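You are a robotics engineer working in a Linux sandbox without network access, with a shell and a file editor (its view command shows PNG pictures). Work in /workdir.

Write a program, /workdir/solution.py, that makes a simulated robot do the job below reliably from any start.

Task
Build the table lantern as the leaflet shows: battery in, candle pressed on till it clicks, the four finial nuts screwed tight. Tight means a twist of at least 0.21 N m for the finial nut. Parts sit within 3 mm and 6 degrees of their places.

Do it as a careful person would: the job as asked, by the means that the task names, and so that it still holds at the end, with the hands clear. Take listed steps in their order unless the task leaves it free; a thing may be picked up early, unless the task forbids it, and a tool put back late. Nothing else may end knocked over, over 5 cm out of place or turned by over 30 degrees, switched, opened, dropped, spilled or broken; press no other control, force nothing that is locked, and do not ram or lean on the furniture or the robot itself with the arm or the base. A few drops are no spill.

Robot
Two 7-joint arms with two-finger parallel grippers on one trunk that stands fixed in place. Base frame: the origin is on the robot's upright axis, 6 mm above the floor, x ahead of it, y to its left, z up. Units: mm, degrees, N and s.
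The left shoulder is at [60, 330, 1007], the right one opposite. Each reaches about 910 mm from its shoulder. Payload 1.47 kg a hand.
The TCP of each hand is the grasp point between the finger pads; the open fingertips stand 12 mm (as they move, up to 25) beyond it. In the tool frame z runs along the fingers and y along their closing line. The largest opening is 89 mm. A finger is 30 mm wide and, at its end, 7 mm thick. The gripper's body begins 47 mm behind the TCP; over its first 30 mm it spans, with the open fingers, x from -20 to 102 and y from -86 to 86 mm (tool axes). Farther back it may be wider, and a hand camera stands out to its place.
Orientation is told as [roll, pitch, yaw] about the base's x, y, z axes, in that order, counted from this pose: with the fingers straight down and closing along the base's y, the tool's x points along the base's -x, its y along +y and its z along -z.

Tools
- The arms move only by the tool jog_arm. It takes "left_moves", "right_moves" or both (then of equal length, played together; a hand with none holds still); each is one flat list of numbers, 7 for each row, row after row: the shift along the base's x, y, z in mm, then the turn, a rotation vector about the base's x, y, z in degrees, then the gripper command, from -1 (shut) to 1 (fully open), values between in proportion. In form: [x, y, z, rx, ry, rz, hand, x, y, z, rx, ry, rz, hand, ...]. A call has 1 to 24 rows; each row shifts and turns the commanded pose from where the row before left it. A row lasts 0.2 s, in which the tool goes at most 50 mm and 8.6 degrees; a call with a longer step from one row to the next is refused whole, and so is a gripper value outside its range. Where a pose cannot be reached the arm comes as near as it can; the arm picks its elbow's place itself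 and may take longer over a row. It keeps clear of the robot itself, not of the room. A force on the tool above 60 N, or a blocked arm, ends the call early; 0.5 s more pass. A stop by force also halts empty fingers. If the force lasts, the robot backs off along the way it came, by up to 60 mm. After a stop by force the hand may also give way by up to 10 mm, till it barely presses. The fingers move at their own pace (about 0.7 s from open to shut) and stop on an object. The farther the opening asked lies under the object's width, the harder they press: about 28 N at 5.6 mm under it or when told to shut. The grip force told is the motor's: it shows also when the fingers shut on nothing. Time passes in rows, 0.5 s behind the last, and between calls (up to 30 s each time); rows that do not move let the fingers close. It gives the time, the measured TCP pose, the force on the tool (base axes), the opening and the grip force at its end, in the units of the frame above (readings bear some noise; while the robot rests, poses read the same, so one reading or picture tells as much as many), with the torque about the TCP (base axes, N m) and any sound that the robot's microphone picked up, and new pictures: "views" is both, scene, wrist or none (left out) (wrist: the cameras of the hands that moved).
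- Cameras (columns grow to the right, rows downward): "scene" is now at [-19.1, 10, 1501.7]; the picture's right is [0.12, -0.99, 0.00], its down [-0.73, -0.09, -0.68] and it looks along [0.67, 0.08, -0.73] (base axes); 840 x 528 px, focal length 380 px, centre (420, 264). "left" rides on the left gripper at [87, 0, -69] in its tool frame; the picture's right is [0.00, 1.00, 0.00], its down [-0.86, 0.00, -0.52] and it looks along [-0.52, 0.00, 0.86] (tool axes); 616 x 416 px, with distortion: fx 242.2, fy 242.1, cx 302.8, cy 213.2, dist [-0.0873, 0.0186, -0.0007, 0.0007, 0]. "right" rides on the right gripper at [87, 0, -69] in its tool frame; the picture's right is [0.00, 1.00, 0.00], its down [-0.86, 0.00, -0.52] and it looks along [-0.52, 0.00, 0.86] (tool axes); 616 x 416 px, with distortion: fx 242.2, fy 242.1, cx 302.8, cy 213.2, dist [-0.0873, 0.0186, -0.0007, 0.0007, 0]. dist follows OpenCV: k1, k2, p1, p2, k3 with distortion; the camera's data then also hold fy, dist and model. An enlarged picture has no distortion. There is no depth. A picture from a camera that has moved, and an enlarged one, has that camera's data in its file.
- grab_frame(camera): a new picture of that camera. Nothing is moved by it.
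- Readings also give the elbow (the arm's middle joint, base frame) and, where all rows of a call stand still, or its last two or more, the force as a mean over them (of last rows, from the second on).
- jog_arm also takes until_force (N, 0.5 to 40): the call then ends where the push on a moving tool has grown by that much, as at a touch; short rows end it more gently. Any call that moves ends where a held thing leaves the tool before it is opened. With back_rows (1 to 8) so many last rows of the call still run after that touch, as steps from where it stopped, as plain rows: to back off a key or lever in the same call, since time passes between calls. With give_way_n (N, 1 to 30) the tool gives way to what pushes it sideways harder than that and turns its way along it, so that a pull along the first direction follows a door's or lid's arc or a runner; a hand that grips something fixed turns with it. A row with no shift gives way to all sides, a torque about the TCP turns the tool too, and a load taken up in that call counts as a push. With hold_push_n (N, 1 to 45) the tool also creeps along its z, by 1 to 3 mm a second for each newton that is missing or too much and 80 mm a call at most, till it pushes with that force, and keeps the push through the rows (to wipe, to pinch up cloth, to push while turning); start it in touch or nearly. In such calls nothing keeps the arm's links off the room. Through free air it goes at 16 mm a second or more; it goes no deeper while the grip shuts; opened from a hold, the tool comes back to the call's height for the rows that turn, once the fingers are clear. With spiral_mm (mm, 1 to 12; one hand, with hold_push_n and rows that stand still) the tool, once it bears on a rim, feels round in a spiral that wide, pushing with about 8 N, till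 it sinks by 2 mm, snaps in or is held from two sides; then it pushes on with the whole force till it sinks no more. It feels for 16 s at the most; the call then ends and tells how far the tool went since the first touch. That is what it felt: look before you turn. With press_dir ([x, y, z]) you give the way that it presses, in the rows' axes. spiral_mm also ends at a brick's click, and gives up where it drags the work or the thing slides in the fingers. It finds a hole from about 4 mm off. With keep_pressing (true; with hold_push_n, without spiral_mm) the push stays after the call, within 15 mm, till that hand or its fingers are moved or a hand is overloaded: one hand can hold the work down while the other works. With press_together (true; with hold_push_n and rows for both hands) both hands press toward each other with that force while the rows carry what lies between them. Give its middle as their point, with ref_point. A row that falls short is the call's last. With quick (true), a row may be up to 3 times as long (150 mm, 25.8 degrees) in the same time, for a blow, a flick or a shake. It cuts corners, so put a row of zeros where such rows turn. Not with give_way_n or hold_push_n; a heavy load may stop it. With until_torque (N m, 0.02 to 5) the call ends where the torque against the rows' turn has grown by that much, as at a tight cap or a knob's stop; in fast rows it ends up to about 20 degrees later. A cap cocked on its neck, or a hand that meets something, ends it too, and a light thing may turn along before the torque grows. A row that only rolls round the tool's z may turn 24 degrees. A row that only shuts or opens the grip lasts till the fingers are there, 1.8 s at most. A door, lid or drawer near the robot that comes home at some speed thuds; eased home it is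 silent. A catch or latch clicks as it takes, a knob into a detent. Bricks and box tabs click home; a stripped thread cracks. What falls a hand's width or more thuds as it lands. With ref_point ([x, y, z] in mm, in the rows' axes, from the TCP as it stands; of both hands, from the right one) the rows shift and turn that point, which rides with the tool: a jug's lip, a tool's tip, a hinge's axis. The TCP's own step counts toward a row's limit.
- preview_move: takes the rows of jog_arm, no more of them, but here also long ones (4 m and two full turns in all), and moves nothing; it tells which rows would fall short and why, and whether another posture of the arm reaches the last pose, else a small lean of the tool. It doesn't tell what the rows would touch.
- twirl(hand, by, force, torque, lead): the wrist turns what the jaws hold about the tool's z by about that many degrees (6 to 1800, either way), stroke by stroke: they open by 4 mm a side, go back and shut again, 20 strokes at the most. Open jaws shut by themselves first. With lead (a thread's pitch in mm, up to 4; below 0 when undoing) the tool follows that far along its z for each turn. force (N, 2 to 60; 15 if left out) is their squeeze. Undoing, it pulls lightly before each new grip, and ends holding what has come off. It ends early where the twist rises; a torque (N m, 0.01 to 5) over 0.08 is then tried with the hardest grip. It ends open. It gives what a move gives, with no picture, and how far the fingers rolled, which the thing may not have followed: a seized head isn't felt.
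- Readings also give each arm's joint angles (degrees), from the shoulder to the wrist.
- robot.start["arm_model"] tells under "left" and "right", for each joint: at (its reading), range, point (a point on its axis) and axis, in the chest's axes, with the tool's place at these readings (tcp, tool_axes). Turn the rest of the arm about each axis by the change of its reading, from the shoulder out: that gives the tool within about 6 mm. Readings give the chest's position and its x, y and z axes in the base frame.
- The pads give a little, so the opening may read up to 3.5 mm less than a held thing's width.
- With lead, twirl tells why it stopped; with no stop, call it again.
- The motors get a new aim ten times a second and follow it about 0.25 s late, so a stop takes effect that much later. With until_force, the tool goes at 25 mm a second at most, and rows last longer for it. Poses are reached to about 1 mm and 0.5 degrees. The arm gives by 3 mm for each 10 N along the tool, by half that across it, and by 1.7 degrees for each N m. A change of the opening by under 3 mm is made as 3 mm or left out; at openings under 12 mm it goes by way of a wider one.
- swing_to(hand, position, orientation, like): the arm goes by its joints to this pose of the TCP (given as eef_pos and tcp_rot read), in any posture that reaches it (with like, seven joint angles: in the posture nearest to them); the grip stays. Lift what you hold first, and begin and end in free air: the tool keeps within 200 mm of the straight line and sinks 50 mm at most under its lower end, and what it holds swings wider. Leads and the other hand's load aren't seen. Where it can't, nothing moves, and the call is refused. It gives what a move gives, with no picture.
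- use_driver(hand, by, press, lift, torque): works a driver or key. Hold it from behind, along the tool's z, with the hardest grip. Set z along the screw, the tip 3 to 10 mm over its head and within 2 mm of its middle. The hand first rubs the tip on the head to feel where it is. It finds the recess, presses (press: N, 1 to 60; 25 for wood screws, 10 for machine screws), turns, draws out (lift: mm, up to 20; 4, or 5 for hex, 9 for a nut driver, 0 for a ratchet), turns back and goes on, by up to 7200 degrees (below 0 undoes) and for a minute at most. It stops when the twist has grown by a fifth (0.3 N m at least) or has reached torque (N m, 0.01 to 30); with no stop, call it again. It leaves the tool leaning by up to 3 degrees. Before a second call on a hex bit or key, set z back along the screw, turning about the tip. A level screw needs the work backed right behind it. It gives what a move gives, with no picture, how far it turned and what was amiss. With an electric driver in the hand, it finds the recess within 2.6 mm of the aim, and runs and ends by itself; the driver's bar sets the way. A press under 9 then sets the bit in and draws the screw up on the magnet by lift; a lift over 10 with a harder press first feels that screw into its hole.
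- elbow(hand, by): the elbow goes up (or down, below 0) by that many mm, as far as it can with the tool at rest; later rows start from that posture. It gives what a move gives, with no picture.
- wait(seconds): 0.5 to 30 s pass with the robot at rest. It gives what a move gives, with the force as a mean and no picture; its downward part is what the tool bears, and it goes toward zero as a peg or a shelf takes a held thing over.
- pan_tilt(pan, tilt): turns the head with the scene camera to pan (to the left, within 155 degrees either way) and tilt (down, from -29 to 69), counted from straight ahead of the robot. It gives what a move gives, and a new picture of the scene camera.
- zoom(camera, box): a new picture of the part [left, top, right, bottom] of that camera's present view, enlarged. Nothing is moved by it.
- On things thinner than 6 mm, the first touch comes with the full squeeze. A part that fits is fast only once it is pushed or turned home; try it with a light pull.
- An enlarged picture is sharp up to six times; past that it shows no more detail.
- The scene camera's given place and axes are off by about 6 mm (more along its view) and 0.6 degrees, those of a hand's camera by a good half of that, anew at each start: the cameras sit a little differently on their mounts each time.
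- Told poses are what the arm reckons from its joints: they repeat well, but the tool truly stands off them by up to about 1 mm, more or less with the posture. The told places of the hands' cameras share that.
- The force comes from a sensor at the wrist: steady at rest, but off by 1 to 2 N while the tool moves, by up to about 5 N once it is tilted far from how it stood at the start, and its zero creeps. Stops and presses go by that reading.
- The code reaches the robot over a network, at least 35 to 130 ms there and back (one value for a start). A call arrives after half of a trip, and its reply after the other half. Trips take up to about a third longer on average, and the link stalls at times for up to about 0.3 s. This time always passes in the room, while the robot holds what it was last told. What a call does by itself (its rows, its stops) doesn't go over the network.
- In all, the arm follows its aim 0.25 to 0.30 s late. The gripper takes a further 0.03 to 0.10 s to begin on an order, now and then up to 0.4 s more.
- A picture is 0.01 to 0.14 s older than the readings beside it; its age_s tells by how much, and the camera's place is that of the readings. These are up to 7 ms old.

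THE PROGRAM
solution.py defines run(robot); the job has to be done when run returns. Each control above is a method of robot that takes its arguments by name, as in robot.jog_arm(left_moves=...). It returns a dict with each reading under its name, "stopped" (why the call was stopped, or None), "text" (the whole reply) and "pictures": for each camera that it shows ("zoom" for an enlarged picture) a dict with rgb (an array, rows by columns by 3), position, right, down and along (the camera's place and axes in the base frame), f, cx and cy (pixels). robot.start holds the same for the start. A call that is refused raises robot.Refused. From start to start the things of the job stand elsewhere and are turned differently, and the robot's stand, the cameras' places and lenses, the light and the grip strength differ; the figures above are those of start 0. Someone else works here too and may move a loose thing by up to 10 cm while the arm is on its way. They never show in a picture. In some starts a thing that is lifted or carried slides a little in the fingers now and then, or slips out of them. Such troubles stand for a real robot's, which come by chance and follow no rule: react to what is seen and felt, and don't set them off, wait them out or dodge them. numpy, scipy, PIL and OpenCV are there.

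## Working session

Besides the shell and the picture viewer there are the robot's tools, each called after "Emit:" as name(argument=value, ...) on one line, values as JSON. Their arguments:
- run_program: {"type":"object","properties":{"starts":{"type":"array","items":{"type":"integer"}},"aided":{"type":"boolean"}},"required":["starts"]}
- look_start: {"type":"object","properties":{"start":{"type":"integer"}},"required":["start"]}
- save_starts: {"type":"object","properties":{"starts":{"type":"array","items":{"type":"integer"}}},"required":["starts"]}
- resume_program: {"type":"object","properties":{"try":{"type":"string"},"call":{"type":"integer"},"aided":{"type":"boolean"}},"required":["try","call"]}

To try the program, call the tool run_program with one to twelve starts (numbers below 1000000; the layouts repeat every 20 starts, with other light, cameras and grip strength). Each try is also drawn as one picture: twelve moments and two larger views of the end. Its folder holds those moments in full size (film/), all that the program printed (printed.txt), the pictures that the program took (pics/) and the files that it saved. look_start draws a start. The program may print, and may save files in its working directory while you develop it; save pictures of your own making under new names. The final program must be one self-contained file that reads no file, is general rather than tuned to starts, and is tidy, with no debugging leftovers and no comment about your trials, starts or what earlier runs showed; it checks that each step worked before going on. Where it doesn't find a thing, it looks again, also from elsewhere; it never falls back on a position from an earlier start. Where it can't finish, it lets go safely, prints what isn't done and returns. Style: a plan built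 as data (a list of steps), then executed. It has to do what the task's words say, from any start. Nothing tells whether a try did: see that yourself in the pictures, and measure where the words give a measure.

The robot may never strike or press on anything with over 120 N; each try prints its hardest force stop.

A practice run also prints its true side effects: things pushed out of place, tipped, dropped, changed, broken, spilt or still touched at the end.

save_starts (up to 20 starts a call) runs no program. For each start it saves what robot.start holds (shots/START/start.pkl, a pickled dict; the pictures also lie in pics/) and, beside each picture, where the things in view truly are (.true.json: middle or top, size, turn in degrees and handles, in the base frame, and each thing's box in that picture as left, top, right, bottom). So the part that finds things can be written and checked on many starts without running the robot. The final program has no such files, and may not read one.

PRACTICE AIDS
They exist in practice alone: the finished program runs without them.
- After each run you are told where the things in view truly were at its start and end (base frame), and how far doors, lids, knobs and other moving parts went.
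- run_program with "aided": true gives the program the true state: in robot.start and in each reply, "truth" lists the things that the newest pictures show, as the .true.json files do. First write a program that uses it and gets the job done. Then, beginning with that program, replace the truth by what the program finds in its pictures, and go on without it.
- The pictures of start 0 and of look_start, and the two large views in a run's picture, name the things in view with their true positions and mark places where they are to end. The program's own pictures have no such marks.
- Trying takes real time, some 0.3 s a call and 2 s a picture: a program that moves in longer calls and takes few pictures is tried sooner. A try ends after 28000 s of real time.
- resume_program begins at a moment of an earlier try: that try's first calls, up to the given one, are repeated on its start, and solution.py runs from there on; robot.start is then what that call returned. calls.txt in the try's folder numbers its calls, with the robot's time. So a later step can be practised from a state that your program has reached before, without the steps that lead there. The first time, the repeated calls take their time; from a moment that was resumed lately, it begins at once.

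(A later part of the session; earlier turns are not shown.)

```bash
cd /workdir/dev; cat src/50_job.py src/60_take.py
```

```text
# ---------------------------------------------------------------- what is known about the table

SEEN, CLEARLY_SEEN = 0.45, 0.6          # least support for a thing to count as seen
STANDING = (5, 5, 0.5, 0, 0, 5)         # spread of a thing that stands at a known height
SAG = (0.4, 0.4, 0.4, 0.05, 0.05, 0.05)  # spread of a hand's camera about its told pose
TABLE_SEARCH = upright(700, 0, 740)     # middle of the room in which the kit is first looked for
EDGE = Shape(4).line((0, -110, 0), (0, 110, 0))


class Job:
    def __init__(self, robot):
        self.link = Link(robot)
        self.hands = {side: Hand(self.link, side) for side in ("left", "right")}
        self.cameras = {side: Camera(self.link, side, hand) for side, hand in self.hands.items()}
        self.cameras["scene"] = Camera(self.link, "scene")
        self.lantern, self.stores, self.loose = None, {}, []
        self.table, self.edge, self.workplace = None, None, None
        self.busy = None

    def things(self, but=None):
        return [thing for thing in (self.lantern, *self.stores.values(), *self.loose) if thing not in (None, but)]

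    def use(self, side):
        """The hand on this side, with the other one out of its way."""
        if self.busy not in (None, side):
            self.rest()
        self.busy = side
        return self.hands[side]

    def rest(self):
        if self.busy:
            hand = self.hands[self.busy]
            hand.cross(hand.parking, self.things())
            hand.park()
            self.busy = None

    def look(self, camera, points, margin=8.0):
        screens = [hand.body(with_camera=side != camera) for side, hand in self.hands.items() if side in (camera, self.busy)]
        return self.cameras[camera].view(np.reshape(points, (-1, 3)), screens, margin)

    def look_from(self, hand, target, distance, yaw, lean):
        """Brings the hand's camera to look at the target from this distance."""
        camera = self.cameras[hand.side].seat
        pose = pointing(yaw, lean)
        pose = shift(*(target - carry(pose @ camera, (0, 0, distance)))) @ pose
        hand.travel(hand.eased(pose, camera[:3, 3]), self.things())
        self.link("wait", seconds=0.5)


def level(pose):
    return upright(*pose[:3, 3], yaw_of(pose))


def discover(job, shape, name):
    """Finds a large thing anywhere on the table with the head camera."""
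    scene = job.cameras["scene"]
    for pan, swing in ((0, 30), (15, 90), (-15, 180)):
        if pan:
            scene.note(job.link("pan_tilt", pan=pan, tilt=48)["pictures"]["scene"])
        middle = TABLE_SEARCH if job.table is None else upright(*TABLE_SEARCH[:2, 3], job.table)
        view = job.look("scene", carry(middle, [(250 * i, 580 * j, 0) for i, j in CORNERS]))
        poses = [middle @ turn(z=yaw) for yaw in range(-swing, swing + 1, 6)]
        for _, pose in search(view, shape, poses, (240, 540), 6, keep=3):
            body = Body(shape, pose)
            if track([job.look("scene", body.corners, 20)], body, [], 12, 6, (5, 5, 2, 0, 0, 5)) > SEEN:
                return body
    raise Setback(f"the {name} was not found")


def survey(job):
    """Finds the base, the tray, the rack and the table's near edge."""
    for hand in job.hands.values():
        hand.park()
    job.cameras["scene"].note(job.link("pan_tilt", pan=0, tilt=48)["pictures"]["scene"])
    job.lantern = base = discover(job, BASE, "base")
    hand = job.use("left")
    from_head = job.look("scene", base.corners, 20)
    hand.travel(shift(*(base.place + (-200, 60, 330))) @ pointing(-20, 45), [])
    job.look_from(hand, base.place + 60 * UP, 400, hand.outward(base.place), 50)
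    from_hand = job.look("left", base.corners, 40)
    before = base.pose
    if track([from_hand], base, [], 45, 4, (9, 9, 15, 0, 0, 5), rises=(-20, -10, 0, 10, 20)) < SEEN:
        raise Setback("the hand's camera does not see the base")
    from_head.mount.pose = inv(from_head.told) @ shift(*base.place - before[:3, 3]) @ from_head.pose
    fit([from_hand, from_head], [base.expect((3, 3, 3, 0, 0, 2))], cameras=[job.cameras["scene"]])
    job.table = base.place[2]
    job.edge = find_edge(job, hand)
    job.rest()
    for store, shape in (("tray", TRAY), ("rack", RACK)):
        job.stores[store] = discover(job, stocked(store, shape), store)


def find_edge(job, hand):
    """The table's near edge: the first long line on the way from the base to the robot."""
    for back in (270, 340):
        edge = upright(job.lantern.place[0] - back, job.lantern.place[1] / 2, job.table)
        job.look_from(hand, edge[:3, 3], 400, 0, 10)
        view = job.look(hand.side, carry(edge, [(110 * i, 120 * j, 0) for i, j in CORNERS]))
        lines = search(view, EDGE, [edge @ turn(z=yaw) for yaw in range(-12, 13)], (100, 0.5), 2, keep=8)
        lines = [pose for score, pose in lines if score > 0.6]
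        if lines:
            return max(lines, key=lambda pose: pose[0, 3])
    raise Setback("the table's edge was not found")


def find_lantern(job, camera=None):
    """Brings the lantern's pose up to date, wherever it has gone."""
    lantern, before, trials = job.lantern, job.lantern.pose, []
    for reach, swing in ((12, 6), (36, 18), (130, 45)):
        lantern.pose = before
        views = [job.look(name, lantern.corners, reach) for name in ("scene", camera) if name]
        trials.append((track(views, lantern, job.things(), reach, swing, STANDING), lantern.pose))
        agreed = len(trials) > 1 and norm(step_between(trials[-2][1], lantern.pose)) < 3
        if trials[-1][0] > (SEEN if agreed else CLEARLY_SEEN):
            break
    share, lantern.pose = max(trials, key=lambda trial: trial[0])
    if share < SEEN:
        lantern.pose = before
        raise Setback("the lantern was not found")


# ---------------------------------------------------------------- drawing the base within reach

TRAIL = 0.0042      # degrees by which the base swings round for each mm of pull and mm of lever


def choose_workplace(job):
    """Near the table's edge, between the arms and clear of the tray and the rack."""
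    places = []
    for y in range(-40, 101, 5):
        x = max(carry(job.edge, (0, y + side - job.edge[1, 3], 0))[0] for side in (-75, 75)) + 82
        pose = upright(max(x, 560), y, job.table)
        room = min(Body(BASE, pose).gap(job.stores.values(), 40), 40)
        places.append((room - abs(y - 20) / 2, pose))
    return max(places, key=lambda place: place[0])[1]


def rod_grasp(job, rod, pull):
    """A hand and a pose from which to pinch this rod low down and pull it; lower than that, the base won't tip."""
    options = []
    for side, yaw, lean in itertools.product(job.hands, range(-45, 46, 15), (62, 68)):
        hand = job.hands[side]
        pose = shift(*rod) @ pointing(yaw, lean) @ shift(z=-10)
        back = carry(turn(z=yaw), (-55, 0, 15))
        stations = [shift(*offset) @ pose for offset in (0 * back, back, pull, pull + back)]
        if all(hand.reaches(station) for station in stations):
            room = min(hand.body(station, 35).gap(job.things(job.lantern), 25) for station in stations)
            room = min(room, hand.body(pose, 35).gap([job.lantern], 25) + 15)
            options.append((room + 6 * (side == job.busy) - abs(yaw) / 15 - lean / 6, room, side, pose, back))
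    _, room, side, pose, back = max(options, key=lambda option: option[0], default=(0, 0, None, None, None))
    if room < 5:
        raise Setback("no hand can get at the base")
    return job.use(side), pose, back


def draw_base(job):
    """Walks the base to the workplace, pulling its two near rods in turn."""
    job.workplace = choose_workplace(job)
    lantern, height = job.lantern, 70
    for _ in range(24):
        find_lantern(job, job.busy)
        square = upright(*lantern.place, wrap(yaw_of(lantern.pose), 90))
        near = [(-ROD, ROD, height), (-ROD, -ROD, height)]
        rods = carry(square, near)
        lags = (carry(job.workplace, near) - rods) * (1, 1, 0)
        first, second = np.argsort(-norm(lags, axis=1))
        if norm(lags[first]) < 10:
            job.rest()
            return
        pull = lags[first] * min(1, 1 - (norm(lags[second]) - 36) / norm(lags[first]))
        hand, pose, back = rod_grasp(job, rods[first], pull)
        hand.grip(35)
        if norm(hand.pose[:3, 3] - pose[:3, 3]) < 160 and hand.pose[0, 3] < pose[0, 3] - 20:
            hand.follow([shift(*back) @ pose], 25)
        else:
            hand.travel(shift(*back) @ pose, job.things())
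        if hand.follow([pose], 12, until_force=5):
            height = min(height + 4, 82)
        else:
            hand.grip(0)
            if 3 < hand.opening < 9:
                hand.move(pull, 10)
                swing = TRAIL * np.cross(rods[first] - lantern.place, pull)[2]
                lantern.pose = shift(*rods[first] + pull) @ turn(z=swing) @ shift(*-rods[first]) @ lantern.pose
            hand.grip(35)
        hand.move(back, 20)
    raise Setback("the base does not come to the workplace")


def calibrate(job):
    """Learns how the three cameras sit on their mounts from several views of the base, the tray and the rack."""
    lantern, views = job.lantern, []
    for side, store in (("left", "tray"), ("right", "rack")):
        hand, camera, whole, own = job.use(side), job.cameras[side], job.stores[store], []
        job.look_from(hand, whole.place + 30 * UP, 380, hand.outward(whole.place), 25)
        of_store = job.look(side, whole.corners, 20)
        for roll, lean, distance in ((-100, 8, 290), (100, 8, 290), (0, 8, 290), (0, 60, 330)):
            job.look_from(hand, lantern.place + 70 * UP, distance, hand.outward(lantern.place) + roll, lean)
            sag = Unknown(spread=SAG)
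            for points in (lantern.corners, lantern.corners[::2]):
                own.append(job.look(side, points))
                own[-1].sag = sag
        fit(own, [lantern.expect((4, 4, 4, 0, 0, 2))], job.things(), slack=6, cameras=[camera])
        if support(own, lantern) < SEEN:
            camera.mount.pose = np.eye(4)
            job.rest()
            find_lantern(job)
            raise Setback("the base is not where it was")
        whole.pose = upright(*whole.place[:2], lantern.place[2], yaw_of(whole.pose))
        if track([of_store], whole, [lantern], 16, 2, STANDING) < SEEN:
            raise Setback(f"the {store} is not where it was")
        of_store.sag.expect(SAG)
        views += [*own, of_store]
    job.rest()
    bodies = [lantern, *job.stores.values()]
    from_head = [job.look("scene", body.corners, 15) for body in bodies]
    fit(from_head, [body.expect((0,) * 6) for body in bodies], slack=8, cameras=[job.cameras["scene"]])
    fit(views + from_head, [body.expect((2, 2, 1, 0, 0, 1)) for body in bodies], slack=2, cameras=job.cameras.values())
    job.table = lantern.place[2]
    job.stores = {"tray": Body(TRAY, job.stores["tray"].pose), "rack": Body(RACK, job.stores["rack"].pose)}
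    job.loose = [Part(kind, job.stores[kind.store].pose @ home) for kind in KINDS for home in kind.homes]
# ---------------------------------------------------------------- choosing a grip and taking a part

@dataclass
class Way:
    """How a part is handled: its pose in the tool frame, and how it is turned when taken and when put."""
    hold: np.ndarray
    take: np.ndarray
    put: np.ndarray = None
    fall: float = 0.0


def hold_for(kind, grip, lean):
    middle = (kind.tips + kind.shoulder) / 2
    depth = (middle - kind.tips - 16 * np.sin(np.radians(lean))) / np.cos(np.radians(lean))
    return inv(shift(*grip, middle) @ pointing(0, lean) @ shift(z=depth - fingertips(kind.width)))


def turns_of(kind):
    return [turn(z=angle) for angle in range(0, 360, 360 // (kind.fold or 12))]


def merit(job, part, tool, rise=0.0):
    """How well the part's hand can stand at this pose and rise from it; None where it cannot."""
    hand, things = job.hands[part.kind.hand], job.things(part)
    top = shift(z=rise) @ tool
    if not (hand.reaches(tool) and hand.reaches(top)):
        return None
    room = hand.body(shift(z=8) @ tool, part.kind.gape).gap(things, 10)
    if room < 4 or hand.body(tool, part.kind.gape).gap(things, 2) < 1.2:
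        return None
    return 3 * room + min(hand.slack(tool), hand.slack(top), 25) - abs(hand.roll(tool)) / 10


def best_of(options):
    """The option of the highest merit among (merit, option) pairs, or None."""
    return max((pair for pair in options if pair[0] is not None), key=lambda pair: pair[0], default=(None, None))[1]


def best_take(job, part, hold, pose):
    """Boards sit loosely in their slots, so the hand may tip them a little toward itself."""
    for tips in ((0,), (-3, 3), (-6, 6)) if part.kind.store == "rack" else ((0,),):
        takes = [spin @ turn(x=tip) for spin in turns_of(part.kind) for tip in tips]
        take = best_of((merit(job, part, pose @ take @ inv(hold), 12), take) for take in takes)
        if take is not None:
            return take
    return None


def best_put(job, part, hold, seat):
    kind, hand = part.kind, job.hands[part.kind.hand]
    for fall in np.arange(0, kind.fall + 1, 5):
        tools = [(job.lantern.pose @ seat @ put @ shift(z=fall + 3 * (fall > 0)) @ inv(hold), put) for put in turns_of(kind)]
        put = best_of((merit(job, part, shift(z=-3 * (fall > 0)) @ tool, kind.gates[0] + 6 - fall), put) for tool, put in tools)
        if put is not None:
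            return put, fall + 3 * (fall > 0)
    return None, 0


def plan_way(job, part, seat, pose):
    """A way to take the part at this pose and to seat it, or None."""
    for lean, grip in itertools.product(part.kind.leans, part.kind.grips):
        hold = hold_for(part.kind, grip, lean)
        put, fall = best_put(job, part, hold, seat)
        take = None if put is None else best_take(job, part, hold, pose)
        if take is not None:
            return Way(hold, take, put, fall)
    return None


def free_spots(job, part):
    """Empty places in the part's store, the nearest first."""
    kind, store = part.kind, job.stores[part.kind.store]
    spots = [store.pose @ home for home in kind.homes]
    if kind.store == "tray":
        inset = TRAY.corners[-1, :2] - kind.shape.corners[-1, :2] - 4
        spots += [store.pose @ shift(x, y, PLATE) for x in np.arange(-inset[0], inset[0], 12) for y in np.arange(-inset[1], inset[1], 12)]
    others = [other for other in job.loose if other is not part]
    for spot in sorted(spots, key=lambda spot: norm(spot[:3, 3] - part.place)):
        if Body(kind.shape, spot).gap(others, 9) >= 8:
            yield spot


def plan_nearer(job, part, seat):
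    """A way to take the part with a leaning hand and to stand it where it can be gripped for its seat."""
    for lean, grip in itertools.product(range(0, 31, 5), part.kind.grips):
        hold = hold_for(part.kind, grip, lean)
        take = best_take(job, part, hold, level(part.pose))
        for spot in free_spots(job, part) if take is not None else ():
            put = best_of((merit(job, part, spot @ put @ inv(hold), 12), put) for put in turns_of(part.kind))
            hand = job.hands[part.kind.hand]
            if put is not None and hand.slack(spot @ inv(hold_for(part.kind, grip, 0))) > MARGIN + 12 and plan_way(job, part, seat, spot):
                return Way(hold, take, spot @ put)
    raise Setback(f"no grip was found for the {part.kind.name}")


def sight_loose(job, hand, part):
    """Looks at a waiting part from above; tells whether it is about where it was thought to be."""
    kind, before = part.kind, part.pose
    view = job.look(hand.side, part.corners, 10)
    spread = (4, 4, 0.4, 3 * (kind.store == "rack"), 0, 5 * (kind.fold > 0))
    part.pose = level(before)
    if track([view], part, job.things(), 8, 5 * (kind.fold > 0), spread) > SEEN:
        return True
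    part.pose = before
    return False


def take(job, part, way):
    """Picks the part up."""
    kind, hand = part.kind, job.use(part.kind.hand)
    over = shift(z=kind.shape.corners[-1, 2] - kind.tips + 20)
    hand.grip(kind.gape)
    hand.travel(hand.eased(level(part.pose) @ way.take @ over @ inv(way.hold), way.hold[:3, 3]), job.things())
    job.link("wait", seconds=0.5)
    if not sight_loose(job, hand, part):
        raise Setback(f"the {kind.name} is not where it was")
    pose = level(part.pose) @ way.take
    tool = pose @ inv(way.hold)
    if hand.follow([pose @ over @ shift(z=-14) @ inv(way.hold), tool], 5, until_force=5):
        hand.move(over[:3, 3])
        raise Setback(f"the fingers met something above the {kind.name}")
    hand.settle(tool, tolerance=0.5)
    hand.grip(0)
    if not kind.width - 4 < hand.opening < kind.width + 2:
        hand.grip(kind.gape)
        hand.move(over[:3, 3])
        raise Setback(f"the fingers did not close on the {kind.name}")
    job.loose.remove(part)
    hand.load, hand.hold = part, inv(hand.pose) @ pose
    hand.hold[1, 3] = way.hold[1, 3]
    hand.move(14 * pose[:3, 2], 5)


def let_go(hand):
    part, hand.load = hand.load, None
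    hand.grip(part.kind.gape)
    return part


def stand_down(job, hand, spot):
    """Stands the held part on a free spot."""
    hand.travel(hand.eased(shift(z=16) @ spot @ inv(hand.hold), hand.hold[:3, 3]), job.things())
    hand.follow([shift(z=2) @ spot @ inv(hand.hold)], 4, until_force=4)
    hand.move((0, 0, -5), 1, until_force=3)
    part = let_go(hand)
    part.pose = upright(*part.place[:2], spot[2, 3], yaw_of(part.pose))
    job.loose.insert(0, part)


def fetch(job, kind, seat):
    """Takes a part of this kind in a grip that suits the seat; returns the way."""
    for _ in range(3):
        parts = [part for part in job.loose if part.kind is kind]
        for part in parts:
            way = plan_way(job, part, seat, level(part.pose))
            if way:
                take(job, part, way)
                return way
        way = plan_nearer(job, parts[0], seat)
        take(job, parts[0], way)
        stand_down(job, job.hands[kind.hand], way.put)
    raise Setback(f"the {kind.name} stays out of reach")
```

```bash
cd /workdir/dev; cat src/70_seat.py src/90_plan.py t_dev.py c.py build.py res.sh lg.sh replay.py
```

```text
# ---------------------------------------------------------------- seating a part

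TIGHT = 0.21        # N m
FIRM = 48.0         # N, enough for any push fit
LOOPS = (1.0, 1.5, 2.0, 1.2, 2.5, 1.5, 3.0)     # radii with which a blocked part feels for its way


def sight_load(job, hand, seat, close):
    """Measures the held part and the lantern in the same two pictures; from close by, only the mouth of the guide counts."""
    part, lantern = hand.load, job.lantern
    job.link("wait", seconds=0.5)
    part.pose = hand.pose @ hand.hold
    mouth = carry(seat @ shift(z=part.kind.gates[0]), part.shape.corners[::2])
    around = np.r_[part.corners, carry(lantern.pose, mouth)]
    views = [job.look(hand.side, np.r_[around[:8:2], around[8:]] if close else around, 14), job.look("scene", around, 30)]
    views[1].sag.expect((0.7, 0.7, 0.7, 0, 0, 0))
    free = 0.3 if close else 1.0
    part.expect(free * np.array([2, 2, 2, 1.5, 1.5, 1.5 * (part.kind.fold > 0)]))
    lantern.expect((1, 1, 0.6, 0, 0, 0.4))
    fit(views, [part, lantern], job.loose, slack=1.5 if close else 3)
    if close:
        near = Body(lantern.shape.between(mouth.min(0) - 20, mouth.max(0) + 20), lantern.pose, (1, 1, 1, 0, 0, 0.3))
        fit(views, [part, near], job.loose, slack=1.2)
        lantern.pose = near.pose
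    hand.hold = inv(hand.pose) @ part.pose


def height_over(job, part, seat):
    return (inv(job.lantern.pose @ seat) @ part.pose)[2, 3]


def tool_over(job, hand, seat, height):
    """The tool's pose that holds its load this high over the seat."""
    return hand.eased(job.lantern.pose @ seat @ shift(z=height) @ inv(hand.hold), hand.hold[:3, 3])


def bring_over(job, hand, seat):
    """Sets the held part exactly over the mouth of its guide."""
    kind = hand.load.kind
    clear = job.lantern.shape.corners[-1, 2] + 18 - seat[2, 3]
    hand.travel(tool_over(job, hand, seat, clear), job.things())
    sight_load(job, hand, seat, close=False)
    if hand.follow([tool_over(job, hand, seat, height) for height in np.linspace(clear, kind.gates[0] + 14, 5)], 5, until_force=5):
        raise Setback(f"the {kind.name} met something on its way down")
    sight_load(job, hand, seat, close=True)
    goal = tool_over(job, hand, seat, kind.gates[0] + 2.5)
    hand.follow([goal], 4)
    hand.settle(goal, hand.hold[:3, 3])
    hand.tare = hand.force
    log("aimed", to_vector(inv(job.lantern.pose @ seat) @ hand.load.pose))


def wriggle(hand, radius, guided):
    """Presses lightly and leads the held part's foot round a small loop; a guided part is swayed about the grip."""
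    start, foot = hand.pose, hand.load.place
    size = norm(hand.load.shape.corners[-1, :2])
    poses = []
    for index in range(11):
        offset = carry(turn(z=45 * index + 100 * radius), (radius * (0 < index < 10), 0, 0))
        twist = min(30 * radius / size, 2.5) * np.sin(0.4 * np.pi * index) * (hand.load.kind.fold > 0)
        sway = np.degrees(np.cross(offset, UP) / (start[2, 3] - foot[2])) if guided else np.zeros(3)
        poses.append(stepped(start, np.r_[offset * (not guided) - 2 * UP, sway + twist * UP]))
    hand.follow(poses)


def lower(job, hand, seat, goal, beyond=0.0):
    """Lowers the held part to the goal's height over its seat, slowly at each gate, feeling for the way where it is blocked."""
    part, blocked_at, tries = hand.load, np.inf, 0
    while True:
        hand.relax()
        height, steps = height_over(job, part, seat), []
        while height > goal - beyond or not steps:
            pace = 1 if any(-2 < height - gate < 8 for gate in (*part.kind.gates, 0)) else min(5, max(1, height - goal))
            steps.append(np.r_[0, 0, -pace, 0, 0, 0])
            height -= pace
        hand.jog(steps, until_force=3.5)
        height = height_over(job, part, seat)
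        log("lower", goal, to_vector(inv(job.lantern.pose @ seat) @ part.pose), hand.force - hand.tare)
        if height < goal + 2:
            return
        blocked_at, tries = height, 0 if height < blocked_at - 2 else tries + 1
        if tries == len(LOOPS):
            raise Setback(f"the {part.kind.name} does not go in")
        hand.relax()
        wriggle(hand, LOOPS[tries], guided=part.kind is POST and height < 60)


def press_on_top(job, hand, part, seat, opening, top, done=lambda: False):
    """Lets the part go and presses on it, top mm above its underside, with the fingertips."""
    let_go(hand)
    touch = job.lantern.pose @ seat @ shift(z=top) @ pointing(yaw_of(inv(job.lantern.pose @ seat) @ hand.pose))
    touch = hand.eased(touch @ shift(z=-fingertips(opening)), (0, 0, fingertips(opening)))
    hand.follow([shift(z=10) @ touch], 10)
    hand.grip(opening)
    hand.settle(shift(z=10) @ touch, tolerance=0.6)
    hand.tare = hand.force
    hand.move((0, 0, -13), 1.5, until_force=4)
    log("touched", hand.pose[2, 3] - touch[2, 3])
    hand.press(FIRM, done)
    log("after", hand.pose[2, 3] - touch[2, 3])
    hand.move((0, 0, 8), 4)


def set_home(job, hand, seat, fall):
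    """Guides the part down to its seat, or as far as the hand can follow it."""
    lower(job, hand, seat, fall, beyond=0 if fall else 4)


def push_home(job, hand, seat, fall):
    """Starts the battery in its tight ring and presses it down."""
    hand.move((0, 0, -5), 1, until_force=3)
    hand.press(14)
    log("pushed", to_vector(inv(job.lantern.pose @ seat) @ hand.load.pose))
    press_on_top(job, hand, hand.load, seat, opening=0, top=21)


def click_home(job, hand, seat, fall):
    """Presses the candle on till it clicks."""
    part, sounds = hand.load, job.link.sounds
    lower(job, hand, seat, 2, beyond=2)
    sounds.clear()
    hand.press(22, lambda: sounds)
    if not sounds:
        press_on_top(job, hand, part, seat, opening=20, top=55, done=lambda: sounds)
    if not sounds:
        raise Setback("the candle does not click")


def tighten(hand):
    """Turns the nut on by small steps with the hardest grip; returns the twist that it has borne."""
    if hand.roll(hand.pose) < -90:
        hand.follow([hand.pose @ turn(z=-90)])
    tare, twists, best = hand.torque[2], [], 0.0
    hand.grip(0)
    while len(twists) < 14 and best < TIGHT + 0.09:
        hand.jog([np.r_[0, 0, 0, 3 * hand.pose[:3, 2]], np.zeros(6), np.zeros(6)])
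        twists.append(hand.torque[2] - tare)
        best = max(best, sum(twists[-3:]) / 3)
    log("twists", np.array(twists), best)
    hand.grip(NUT.gape)
    return best


def screw_home(job, hand, seat, fall):
    """Runs the nut down its thread and tightens it."""
    lower(job, hand, seat, NUT.gates[0] - 4, beyond=4)
    hand.load, hand.asked = None, NUT.gape
    for _ in range(6):
        if job.link("twirl", hand=hand.side, by=1800, force=20, torque=0.15, lead=1.0)["stopped"]:
            if tighten(hand) >= TIGHT + 0.02:
                return
    raise Setback("the nut does not get tight")


def check_seated(job, hand, part, seat):
    """Looks from above whether the part sits on its seat."""
    lantern = job.lantern
    clear = lantern.place[2] + max(lantern.shape.corners[-1, 2], seat[2, 3] + part.shape.corners[-1, 2]) + 45
    hand.follow([hand.eased(pose, (0, 0, 0)) for pose in stretch(hand.pose, shift(z=max(clear - hand.pose[2, 3], 10)) @ hand.pose)])
    job.link("wait", seconds=0.5)
    part.pose = lantern.pose @ seat
    views = [job.look(name, part.corners, 30) for name in (hand.side, "scene")]
    views[1].sag.expect((0.7, 0.7, 0.7, 0, 0, 0))
    fit(views, [part.expect((1, 1, 3, 1, 1, 2 * (part.kind.fold > 0))), lantern.expect((1, 1, 0.6, 0, 0, 0.4))], slack=3)
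    log("seated", part.kind.name, to_vector(inv(lantern.pose @ seat) @ part.pose), support(views, part, [lantern]))


def mount(job, kind, index, finish):
    """Fetches a part, seats it and checks it."""
    seat = kind.seats[index]
    way = fetch(job, kind, seat)
    hand = job.hands[kind.hand]
    part = hand.load
    bring_over(job, hand, seat @ way.put)
    finish(job, hand, seat @ way.put, way.fall)
    if hand.load is not None:
        let_go(hand)
    check_seated(job, hand, part, seat)
    job.lantern.shape = Shape().include(job.lantern.shape).include(kind.shape, seat)
# ---------------------------------------------------------------- the plan

@dataclass
class Step:
    name: str
    action: callable
    arguments: tuple = ()


PLAN = [
    Step("find the kit", survey),
    Step("draw the base within reach", draw_base),
    Step("calibrate the cameras", calibrate),
    Step("battery in", mount, (BATTERY, 0, push_home)),
    Step("candle pressed on", mount, (CANDLE, 0, click_home)),
    *(Step(f"post {index + 1}", mount, (POST, index, set_home)) for index in range(4)),
    *(Step(f"skirt board {index + 1}", mount, (SKIRT, index, set_home)) for index in range(4)),
    *(Step(f"lattice panel {index + 1}", mount, (PANEL, index, set_home)) for index in range(4)),
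    Step("top frame", mount, (FRAME, 0, set_home)),
    *(Step(f"finial nut {index + 1} tight", mount, (NUT, index, screw_home)) for index in range(4)),
    Step("roof", mount, (ROOF, 0, set_home)),
    Step("hands clear", Job.rest),
]
ATTEMPTS = 3


def perform(job, step):
    for _ in range(ATTEMPTS):
        try:
            step.action(job, *step.arguments)
            return True
        except Setback as setback:
            print(f"{step.name}: {setback}")
    return False


def execute(job, plan):
    for index, step in enumerate(plan):
        if not perform(job, step):
            print("Not done:", "; ".join(left.name for left in plan[index:]))
            return
    print("The lantern is built.")


def run(robot):
    execute(Job(robot), PLAN)
# ======== development wrapper (not part of the final program)
import builtins as _bi, pickle as _pk, time as _time, sys as _sys, os as _os, io as _io, traceback as _tb
np.set_printoptions(precision=2,suppress=True,linewidth=200)
_CFG={}
_N=[0]; _LOG=[None]; _JOB=[None]; _PICS=[True]
def log(*a):
    _bi.print("[%d]"%_N[0],*a,file=_LOG[0] or _sys.stdout,flush=True)
class _Rec:
    def __init__(s,robot):
        s.r=robot; s.start=robot.start; s.Refused=robot.Refused; s.f=open('rec.pkl','wb'); s.dump('start',{},robot.start)
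    def dump(s,name,kw,r):
        r=dict(r)
        if 'pictures' in r:
            r['pictures']={k:{**v,'rgb':cv2.imencode('.png',np.asarray(v['rgb']),[cv2.IMWRITE_PNG_COMPRESSION,1])[1]} for k,v in r['pictures'].items()}
        _pk.dump((name,kw,r),s.f); s.f.flush()
    def __getattr__(s,name):
        def call(**kw):
            _N[0]+=1
            try: r=getattr(s.r,name)(**kw)
            except s.Refused as e:
                s.dump(name,kw,{'refused':str(e)}); log('REFUSED',name,e); raise
            s.dump(name,kw,r); _note(name,kw,r); return r
        return call
def _note(name,kw,r):
    if name in ('zoom','grab_frame','pan_tilt'): return
    side=kw.get('hand') or ('left' if 'left_moves' in kw else 'right' if 'right_moves' in kw else (_JOB[0].busy if _JOB[0] else None) or 'left')
    extra=[l for l in r.get('text','').split('\n') if not l.startswith(('t:','left_','right_','chest','head','left joints','right joints'))and l.strip()]
    m=np.reshape(kw.get(side+'_moves',np.zeros(7)),(-1,7))
    log('  .',name[:5],side[0],len(m),m[:,:3].sum(0).round(1),{k:v for k,v in kw.items() if 'moves' not in k and k not in('hand','like','position','orientation')} or '','t',r['t'],r[side+'_eef_pos'],r[side+'_tcp_rot'],'F',r[side+'_contact_force'],'w',r[side+'_grip_width'],' | '.join(extra).replace("stopped in row","STOP").replace("the force on the tool changed by as much as was asked; the commanded pose now lies","")[:600])
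def _overlay(view,bodies,others):
    im=cv2.resize((255*(view.rgb/255.)**0.7).astype(np.uint8),None,fx=1.5,fy=1.5,interpolation=cv2.INTER_CUBIC)
    for b,c in zip(bodies,itertools.cycle([(0,255,0),(0,200,255),(255,0,255)])):
        for u,v in view.pixels(carry(b.pose,view.visible(b,[*bodies,*others])[:,:3])):
            cv2.circle(im,(int(round(((u+.5)*1.5-.5)*16)),int(round(((v+.5)*1.5-.5)*16))),14,c,-1,cv2.LINE_AA,4)
    return im
def _dump(tag,views,bodies,others):
    if not _PICS[0]: return
    ims=[_overlay(v,bodies,others) for v in views[:3]]; h=max(i.shape[0] for i in ims)
    cv2.imwrite('dbg_%04d_%s.jpg'%(_N[0],tag),np.concatenate([np.pad(i,((0,h-len(i)),(0,0),(0,0))) for i in ims],1)[...,::-1],[cv2.IMWRITE_JPEG_QUALITY,88])
def _name(b): return b.kind.name.split()[-1] if hasattr(b,'kind') else 'lantern' if _JOB[0] and b is _JOB[0].lantern else 'body'
_depth=[0]; _track=track; _fit=fit; _perform=perform
def track(views,body,others,*a,**k):
    _depth[0]+=1; before=body.pose
    try: s=_track(views,body,others,*a,**k)
    finally: _depth[0]-=1
    log('track',_name(body),a[:2],'sup %.2f'%s,to_vector(body.pose),'moved',to_vector(inv(before)@body.pose)); _dump('track',views,[body],others); return s
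def fit(views,bodies,others=(),**k):
    before=[b.pose for b in bodies]; _fit(views,bodies,others,**k)
    if _depth[0]==0:
        for b,p in zip(bodies,before): log('fit',_name(b),'sup',np.array([support([v],b,[*bodies,*others],0) for v in views[:4]]),to_vector(b.pose),'moved',to_vector(inv(p)@b.pose))
        for c in k.get('cameras',()): log('   mount',c.name,to_vector(c.mount.pose))
        _dump('fit',views,bodies,others)
class _P(_pk.Pickler):
    def persistent_id(s,o):
        if isinstance(o,Link): return 'link'
        if isinstance(o,Kind): return 'kind:'+o.name
        if isinstance(o,type) and globals().get(o.__name__) is o and o.__module__==Job.__module__: return 'class:'+o.__name__
class _U(_pk.Unpickler):
    def persistent_load(s,i):
        return s.link if i=='link' else [k for k in KINDS if k.name==i[5:]][0] if i.startswith('kind:') else globals()[i[6:]]
def perform(job,step):
    i=PLAN.index(step) if step in PLAN else -1
    with open('state_%02d.pkl'%i,'wb') as f: _P(f).dump((_N[0],job))
    log('STEP',i,step.name,'t',job.link.reading['t'],'cpu %.0f'%_time.process_time(),'real %.0f'%(_time.time()-_T0))
    return _perform(job,step)
def print(*a): log('SAY',*a); _sys.stdout.write(' '.join(map(str,a))[:150]+'\n')
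def _restore(robot,path):
    u=_U(open(path,'rb')); u.link=Link(robot); _N[0],job=u.load(); return job
def _main(robot,cfg):
    global _T0
    _T0=_time.time(); first=0
    if cfg.get('state'): job=_restore(robot,cfg['state']); first=int(cfg['state'][-6:-4])
    else: job=Job(robot)
    _JOB[0]=job
    if cfg.get('pre'): cfg['pre'](job)
    execute(job,[s for i,s in enumerate(PLAN) if first<=i<cfg.get('until',99) and i not in cfg.get('skip',())])
    if cfg.get('post'): cfg['post'](job)
    log('END t',job.link.reading['t'],'cpu %.0f'%_time.process_time(),'real %.0f'%(_time.time()-_T0))
def run(robot):
    cv2.setNumThreads(1); _LOG[0]=open('log.txt','w'); _pk.dump({k:v for k,v in _CFG.items() if not callable(v)},open('cfg.pkl','wb'))
    try: _main(_Rec(robot),_CFG)
    except Exception: log(_tb.format_exc()); _sys.stdout.write(_tb.format_exc()[-500:])
_p0=perform
def perform(job,step):
    global ATTEMPTS
    i=PLAN.index(step); ATTEMPTS=3 if i<3 else 1
    ok=_p0(job,step)
    if not ok and i>=3:
        job.link('wait',seconds=1.0)
        for n in ('scene',job.busy or 'left'): job.link('grab_frame',camera=n)
        h=job.hands[job.busy or 'left']
        if h.opening>3 and h.load is not None: return False
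        h.load=None; h.grip(30); job.rest(); job.look('scene',carry(TABLE_SEARCH,[(250*i,500*j,0) for i,j in CORNERS]))
        return True
    return ok
"""python3 build.py [tail.py ...]: concatenates src/* (and dev tails) into solution.py"""
import glob,sys,os
here=os.path.dirname(os.path.abspath(__file__))
parts=[open(f).read().strip('\n') for f in sorted(glob.glob(here+'/src/*.py'))]
parts+=[open(os.path.join(here,f)).read().strip('\n') for f in sys.argv[1:]]
open(here+'/../solution.py','w').write('\n\n\n'.join(parts)+'\n')
compile(open(here+'/../solution.py').read(),'solution.py','exec')
print('built',sum(p.count('\n')+3 for p in parts),'lines')
#!/bin/bash
# res.sh RUN STEP [extra python]: builds solution.py to resume at that step's saved state; prints try and call
d=$(ls -d /workdir/runs/$1*); s=$(printf '%s/state_%02d.pkl' $d $2)
printf '_CFG.update(state="%s")\n%s\n' "$s" "$3" > /workdir/dev/c.py
cd /workdir/dev; python3 build.py t_dev.py c.py; echo $(basename $d) $(grep "STEP $2 " $d/log.txt | head -1)
#!/bin/bash
# lg.sh RUN FROMSTEP [TOSTEP] [width]
f=$(ls -d /workdir/runs/$1*)/log.txt
awk -v a=$2 -v b=${3:-$2} '/\] STEP /{s=$3} s>=a && s<=b' $f | sed 's/  */ /g; s/\[ /[/g; s/jog_a //' | cut -c1-${4:-230}
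"""python3 replay.py RUN [STEP [UNTIL]]: replays a recorded try offline with the present source (pictures go to /tmp/rp)"""
import glob,sys,os,pickle,numpy as np,cv2
here=os.path.dirname(os.path.abspath(__file__))
for f in sorted(glob.glob(here+'/src/*.py'))+[here+'/t_dev.py']: exec(compile(open(f).read(),f,'exec'))
class Diverged(BaseException): pass
def records(run):
    with open(run+'/rec.pkl','rb') as f:
        while True:
            try: yield pickle.load(f)
            except EOFError: return
def unpack(r):
    if 'pictures' in r: r['pictures']={k:{**v,'rgb':cv2.imdecode(v['rgb'],1)} for k,v in r['pictures'].items()}
    return r
class Replay:
    class Refused(Exception): pass
    def __init__(s,run,skip=0):
        s.it=records(run); s.start=unpack(next(s.it)[2])
        for _ in range(skip): s.start={**s.start,**{k:v for k,v in next(s.it)[2].items() if k!='pictures'}}
    def __getattr__(s,name):
        def call(**kw):
            n,k,r=next(s.it,(None,None,None)); _N[0]+=1
            if n!=name or k.get('camera')!=kw.get('camera'): raise Diverged('%d: recorded %s, asked %s'%(_N[0],n,name))
            if 'refused' in r: raise s.Refused(r['refused'])
            if VERBOSE: _note(name,k,r)
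            return unpack(r)
        return call
VERBOSE=False
def rundir(name): return glob.glob(here+'/../runs/'+name+'*')[0]
def restore(name,step):
    run_=rundir(name); cfg=pickle.load(open(run_+'/cfg.pkl','rb'))
    def count(p):
        u=_U(open(p,'rb')); u.link=None; return u.load()[0]
    path=run_+'/state_%02d.pkl'%step
    return Replay(run_,count(path)-(count(cfg['state']) if cfg.get('state') else 0)),path
def scratch():
    os.makedirs('/tmp/rp',exist_ok=True); os.chdir('/tmp/rp')
    for f in glob.glob('*'): os.remove(f)
if __name__=='__main__':
    a=sys.argv[1:]; step=int(a[1]) if len(a)>1 else 0
    robot,path=restore(a[0],step); scratch()
    try: _main(robot,{'state':path,'until':int(a[2]) if len(a)>2 else step+1})
    except Diverged as e: log('DIVERGED',e)
```

View /workdir/start0/pics/000_scene.png

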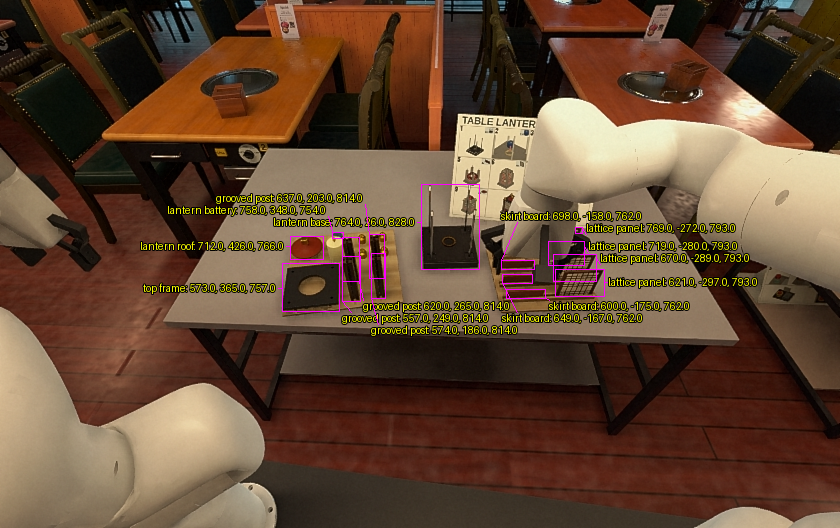

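```bash
cd /workdir/dev; python3 build.py t_dev.py c.py; du -sh /workdir/runs; ls /workdir/runs/022_start2 | head -30
```

```text
built 1587 lines
446M	/workdir/runs
calls.txt
cfg.pkl
dbg_0005_track.jpg
dbg_0010_fit.jpg
dbg_0010_track.jpg
dbg_0016_track.jpg
dbg_0018_track.jpg
dbg_0019_track.jpg
dbg_0028_track.jpg
dbg_0030_track.jpg
dbg_0038_track.jpg
dbg_0040_track.jpg
dbg_0042_track.jpg
dbg_0050_track.jpg
dbg_0052_track.jpg
dbg_0054_track.jpg
dbg_0062_track.jpg
dbg_0064_track.jpg
dbg_0066_track.jpg
dbg_0074_track.jpg
dbg_0076_track.jpg
dbg_0078_track.jpg
dbg_0086_track.jpg
dbg_0088_track.jpg
dbg_0090_track.jpg
dbg_0098_track.jpg
dbg_0100_track.jpg
dbg_0102_track.jpg
dbg_0119_fit.jpg
dbg_0122_track.jpg
```

Emit:
run_program(starts=[2,3,4,6])

```text
start 2: the program ran to its end; ended at 719 s after 529 calls; force stops 0; side effects: lantern skirt2 is still touched; lantern post3 is still touched; picture: runs/023_start2/film.png
truly, at the start (base frame, mm): lantern base middle [770.0, 110.0, 836.0], turned -91.0 degrees; lantern battery middle [770.0, 401.0, 762.0], turned -89.0 degrees; grooved post middle [615.0, 354.0, 822.0], turned -89.0 degrees; skirt board middle [590.0, -206.0, 770.0], turned -75.0 degrees; lattice panel middle [623.0, -326.0, 801.0], turned -75.0 degrees; grooved post middle [616.0, 289.0, 822.0], turned -89.0 degrees; skirt board middle [638.0, -193.0, 770.0], turned -75.0 degrees; lattice panel middle [671.0, -313.0, 801.0], turned -75.0 degrees; grooved post middle [550.0, 354.0, 822.0], turned -89.0 degrees; skirt board middle [687.0, -180.0, 770.0], turned -75.0 degrees; lattice panel middle [719.0, -300.0, 801.0], turned -75.0 degrees; grooved post middle [551.0, 289.0, 822.0], turned -89.0 degrees; skirt board middle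 [735.0, -167.0, 770.0], turned -75.0 degrees; lattice panel middle [767.0, -287.0, 801.0], turned -75.0 degrees; top frame middle [594.0, 462.0, 765.0], turned -89.0 degrees; lantern roof middle [744.0, 488.0, 774.0], turned -89.0 degrees
truly, at the end (base frame, mm): lantern base middle [585.0, 27.0, 836.0], turned -85.0 degrees; grooved post middle [529.0, 74.0, 838.0], turned -86.0 degrees; skirt board middle [637.0, 31.0, 790.0], turned -85.0 degrees; lattice panel middle [623.0, -326.0, 801.0], turned -75.0 degrees; grooved post middle [538.0, -29.0, 838.0], turned -85.0 degrees; skirt board middle [580.0, 78.0, 790.0], turned 5.0 degrees; lattice panel middle [671.0, -313.0, 801.0], turned -75.0 degrees; grooved post middle [633.0, 83.0, 838.0], turned -87.0 degrees; skirt board middle [589.0, -24.0, 837.0], turned 4.0 degrees; lattice panel middle [719.0, -300.0, 801.0], turned -75.0 degrees; grooved post middle [642.0, -21.0, 838.0], turned -86.0 degrees; skirt board middle [735.0, -167.0, 770.0], turned -75.0 degrees; lattice panel middle [767.0, -287.0, 801.0], turned -75.0 degrees; top frame middle [594.0, 462.0, 765.0], turned -89.0 degrees; lantern roof middle [744.0, 488.0, 774.0], turned -89.0 degrees; electric candle middle [585.0, 27.0, 811.0], turned -91.0 degrees
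skirt board 3: the skirt board does not go in
Not done: skirt board 3; skirt board 4; lattice panel 1; lattice panel 2; lattice panel 3; lattice panel 4; top frame; finial nut 1 tight; finial nut

start 3: the program ran to its end; ended at 1782 s after 869 calls; force stops 0; side effects: none; picture: runs/023_start3/film.png
truly, at the start (base frame, mm): lantern base middle [770.0, 25.0, 825.0], turned -89.0 degrees; lantern battery middle [783.0, 339.0, 751.0], turned -98.0 degrees; grooved post middle [623.0, 317.0, 811.0], turned -98.0 degrees; skirt board middle [580.0, -232.0, 759.0], turned -82.0 degrees; lattice panel middle [598.0, -354.0, 790.0], turned -82.0 degrees; grooved post middle [614.0, 252.0, 811.0], turned -98.0 degrees; skirt board middle [629.0, -224.0, 759.0], turned -82.0 degrees; lattice panel middle [647.0, -347.0, 790.0], turned -82.0 degrees; grooved post middle [559.0, 326.0, 811.0], turned -98.0 degrees; skirt board middle [679.0, -217.0, 759.0], turned -82.0 degrees; lattice panel middle [697.0, -340.0, 790.0], turned -82.0 degrees; grooved post middle [550.0, 262.0, 811.0], turned -98.0 degrees; skirt board middle [728.0, -210.0, 759.0], turned -82.0 degrees; lattice panel middle [746.0, -332.0, 790.0], turned -82.0 degrees; top frame middle [619.0, 426.0, 754.0], turned -98.0 degrees; lantern roof middle [771.0, 428.0, 763.0], turned -98.0 degrees
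truly, at the end (base frame, mm): lantern base middle [577.0, 22.0, 825.0], turned -88.0 degrees; grooved post middle [523.0, 73.0, 827.0], turned -88.0 degrees; grooved post middle [526.0, -30.0, 827.0], turned -88.0 degrees; grooved post middle [628.0, 76.0, 827.0], turned -90.0 degrees; skirt board middle [578.0, -29.0, 779.0], turned -178.0 degrees; lattice panel middle [578.0, -29.0, 846.0], turned 1.0 degrees; grooved post middle [630.0, -28.0, 827.0], turned -89.0 degrees; skirt board middle [524.0, 21.0, 779.0], turned -88.0 degrees; lattice panel middle [525.0, 22.0, 846.0], turned 91.0 degrees; top frame middle [578.0, 23.0, 902.0], turned -89.0 degrees; lantern roof middle [577.0, 22.0, 921.0], turned -149.0 degrees; finial nut middle [628.0, 76.0, 921.0], turned -131.0 degrees; finial nut middle [630.0, -28.0, 921.0], turned -131.0 degrees; finial nut middle [524.0, 73.0, 921.0], turned -132.0 degrees; finial nut middle [526.0, -31.0, 921.0], turned -131.0 degrees
The lantern is built.

start 4: the program ran to its end; ended at 2126 s after 1089 calls; force stops 0; side effects: none; picture: runs/023_start4/film.png
truly, at the start (base frame, mm): lantern base middle [761.0, 54.0, 836.0], turned -77.0 degrees; lantern battery middle [776.0, 360.0, 763.0], turned -85.0 degrees; grooved post middle [625.0, 302.0, 822.0], turned -85.0 degrees; skirt board middle [592.0, -154.0, 770.0], turned -95.0 degrees; lattice panel middle [581.0, -278.0, 802.0], turned -95.0 degrees; grooved post middle [631.0, 237.0, 822.0], turned -85.0 degrees; skirt board middle [642.0, -159.0, 770.0], turned -95.0 degrees; lattice panel middle [631.0, -282.0, 802.0], turned -95.0 degrees; grooved post middle [561.0, 296.0, 822.0], turned -85.0 degrees; skirt board middle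 [692.0, -163.0, 770.0], turned -95.0 degrees; lattice panel middle [681.0, -286.0, 802.0], turned -95.0 degrees; grooved post middle [566.0, 231.0, 822.0], turned -85.0 degrees; skirt board middle [741.0, -167.0, 770.0], turned -95.0 degrees; lattice panel middle [731.0, -291.0, 802.0], turned -95.0 degrees; top frame middle [596.0, 408.0, 765.0], turned -85.0 degrees; lantern roof middle [743.0, 445.0, 774.0], turned -85.0 degrees
truly, at the end (base frame, mm): lantern base middle [583.0, 37.0, 836.0], turned -87.0 degrees; grooved post middle [528.0, 86.0, 838.0], turned -87.0 degrees; lattice panel middle [634.0, 40.0, 858.0], turned -87.0 degrees; grooved post middle [533.0, -17.0, 838.0], turned -88.0 degrees; lattice panel middle [580.0, 89.0, 858.0], turned -177.0 degrees; skirt board middle [585.0, -15.0, 790.0], turned -177.0 degrees; lattice panel middle [585.0, -14.0, 858.0], turned -177.0 degrees; grooved post middle [637.0, -12.0, 838.0], turned -88.0 degrees; skirt board middle [531.0, 34.0, 790.0], turned 93.0 degrees; lattice panel middle [531.0, 35.0, 858.0], turned -87.0 degrees; top frame middle [583.0, 37.0, 913.0], turned -87.0 degrees; lantern roof middle [583.0, 36.0, 932.0], turned -118.0 degrees; finial nut middle [632.0, 92.0, 933.0], turned -126.0 degrees; finial nut middle [637.0, -12.0, 933.0], turned -126.0 degrees; finial nut middle [533.0, -18.0, 933.0], turned -129.0 degrees; finial nut middle [528.0, 86.0, 933.0], turned -127.0 degrees
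finial nut 1 tight: the nut does not get tight
finial nut 2 tight: the nut does not get tight
finial nut 3 tight: the nut does not get tight
The lantern is built.

start 6: the program ran to its end; ended at 707 s after 519 calls; force stops 0; side effects: lantern skirt2 is still touched; lantern post3 is still touched; picture: runs/023_start6/film.png
truly, at the start (base frame, mm): lantern base middle [760.0, 31.0, 840.0], turned -82.0 degrees; lantern battery middle [783.0, 338.0, 766.0], turned -91.0 degrees; grooved post middle [627.0, 295.0, 826.0], turned -91.0 degrees; skirt board middle [577.0, -224.0, 774.0], turned -88.0 degrees; lattice panel middle [581.0, -348.0, 805.0], turned -88.0 degrees; grooved post middle [626.0, 230.0, 826.0], turned -91.0 degrees; skirt board middle [627.0, -222.0, 774.0], turned -88.0 degrees; lattice panel middle [631.0, -346.0, 805.0], turned -88.0 degrees; grooved post middle [562.0, 296.0, 826.0], turned -91.0 degrees; skirt board middle [677.0, -220.0, 774.0], turned -88.0 degrees; lattice panel middle [681.0, -344.0, 805.0], turned -88.0 degrees; grooved post middle [561.0, 231.0, 826.0], turned -91.0 degrees; skirt board middle [727.0, -219.0, 774.0], turned -88.0 degrees; lattice panel middle [731.0, -342.0, 805.0], turned -88.0 degrees; top frame middle [609.0, 403.0, 769.0], turned -91.0 degrees; lantern roof middle [759.0, 425.0, 778.0], turned -91.0 degrees
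truly, at the end (base frame, mm): lantern base middle [583.0, 24.0, 840.0], turned -88.0 degrees; grooved post middle [528.0, 75.0, 842.0], turned -89.0 degrees; skirt board middle [634.0, 26.0, 794.0], turned 92.0 degrees; lattice panel middle [581.0, -348.0, 805.0], turned -88.0 degrees; grooved post middle [532.0, -29.0, 842.0], turned -87.0 degrees; skirt board middle [580.0, 77.0, 794.0], turned -178.0 degrees; lattice panel middle [631.0, -346.0, 805.0], turned -88.0 degrees; grooved post middle [633.0, 78.0, 842.0], turned -88.0 degrees; skirt board middle [584.0, -28.0, 840.0], turned -178.0 degrees; lattice panel middle [681.0, -344.0, 805.0], turned -88.0 degrees; grooved post middle [637.0, -26.0, 842.0], turned -88.0 degrees; skirt board middle [727.0, -219.0, 774.0], turned -88.0 degrees; lattice panel middle [731.0, -342.0, 805.0], turned -88.0 degrees; top frame middle [609.0, 403.0, 769.0], turned -91.0 degrees; lantern roof middle [759.0, 425.0, 778.0], turned -91.0 degrees; electric candle middle [583.0, 24.0, 815.0], turned -88.0 degrees
skirt board 3: the skirt board does not go in
Not done: skirt board 3; skirt board 4; lattice panel 1; lattice panel 2; lattice panel 3; lattice panel 4; top frame; finial nut 1 tight; finial nut
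```

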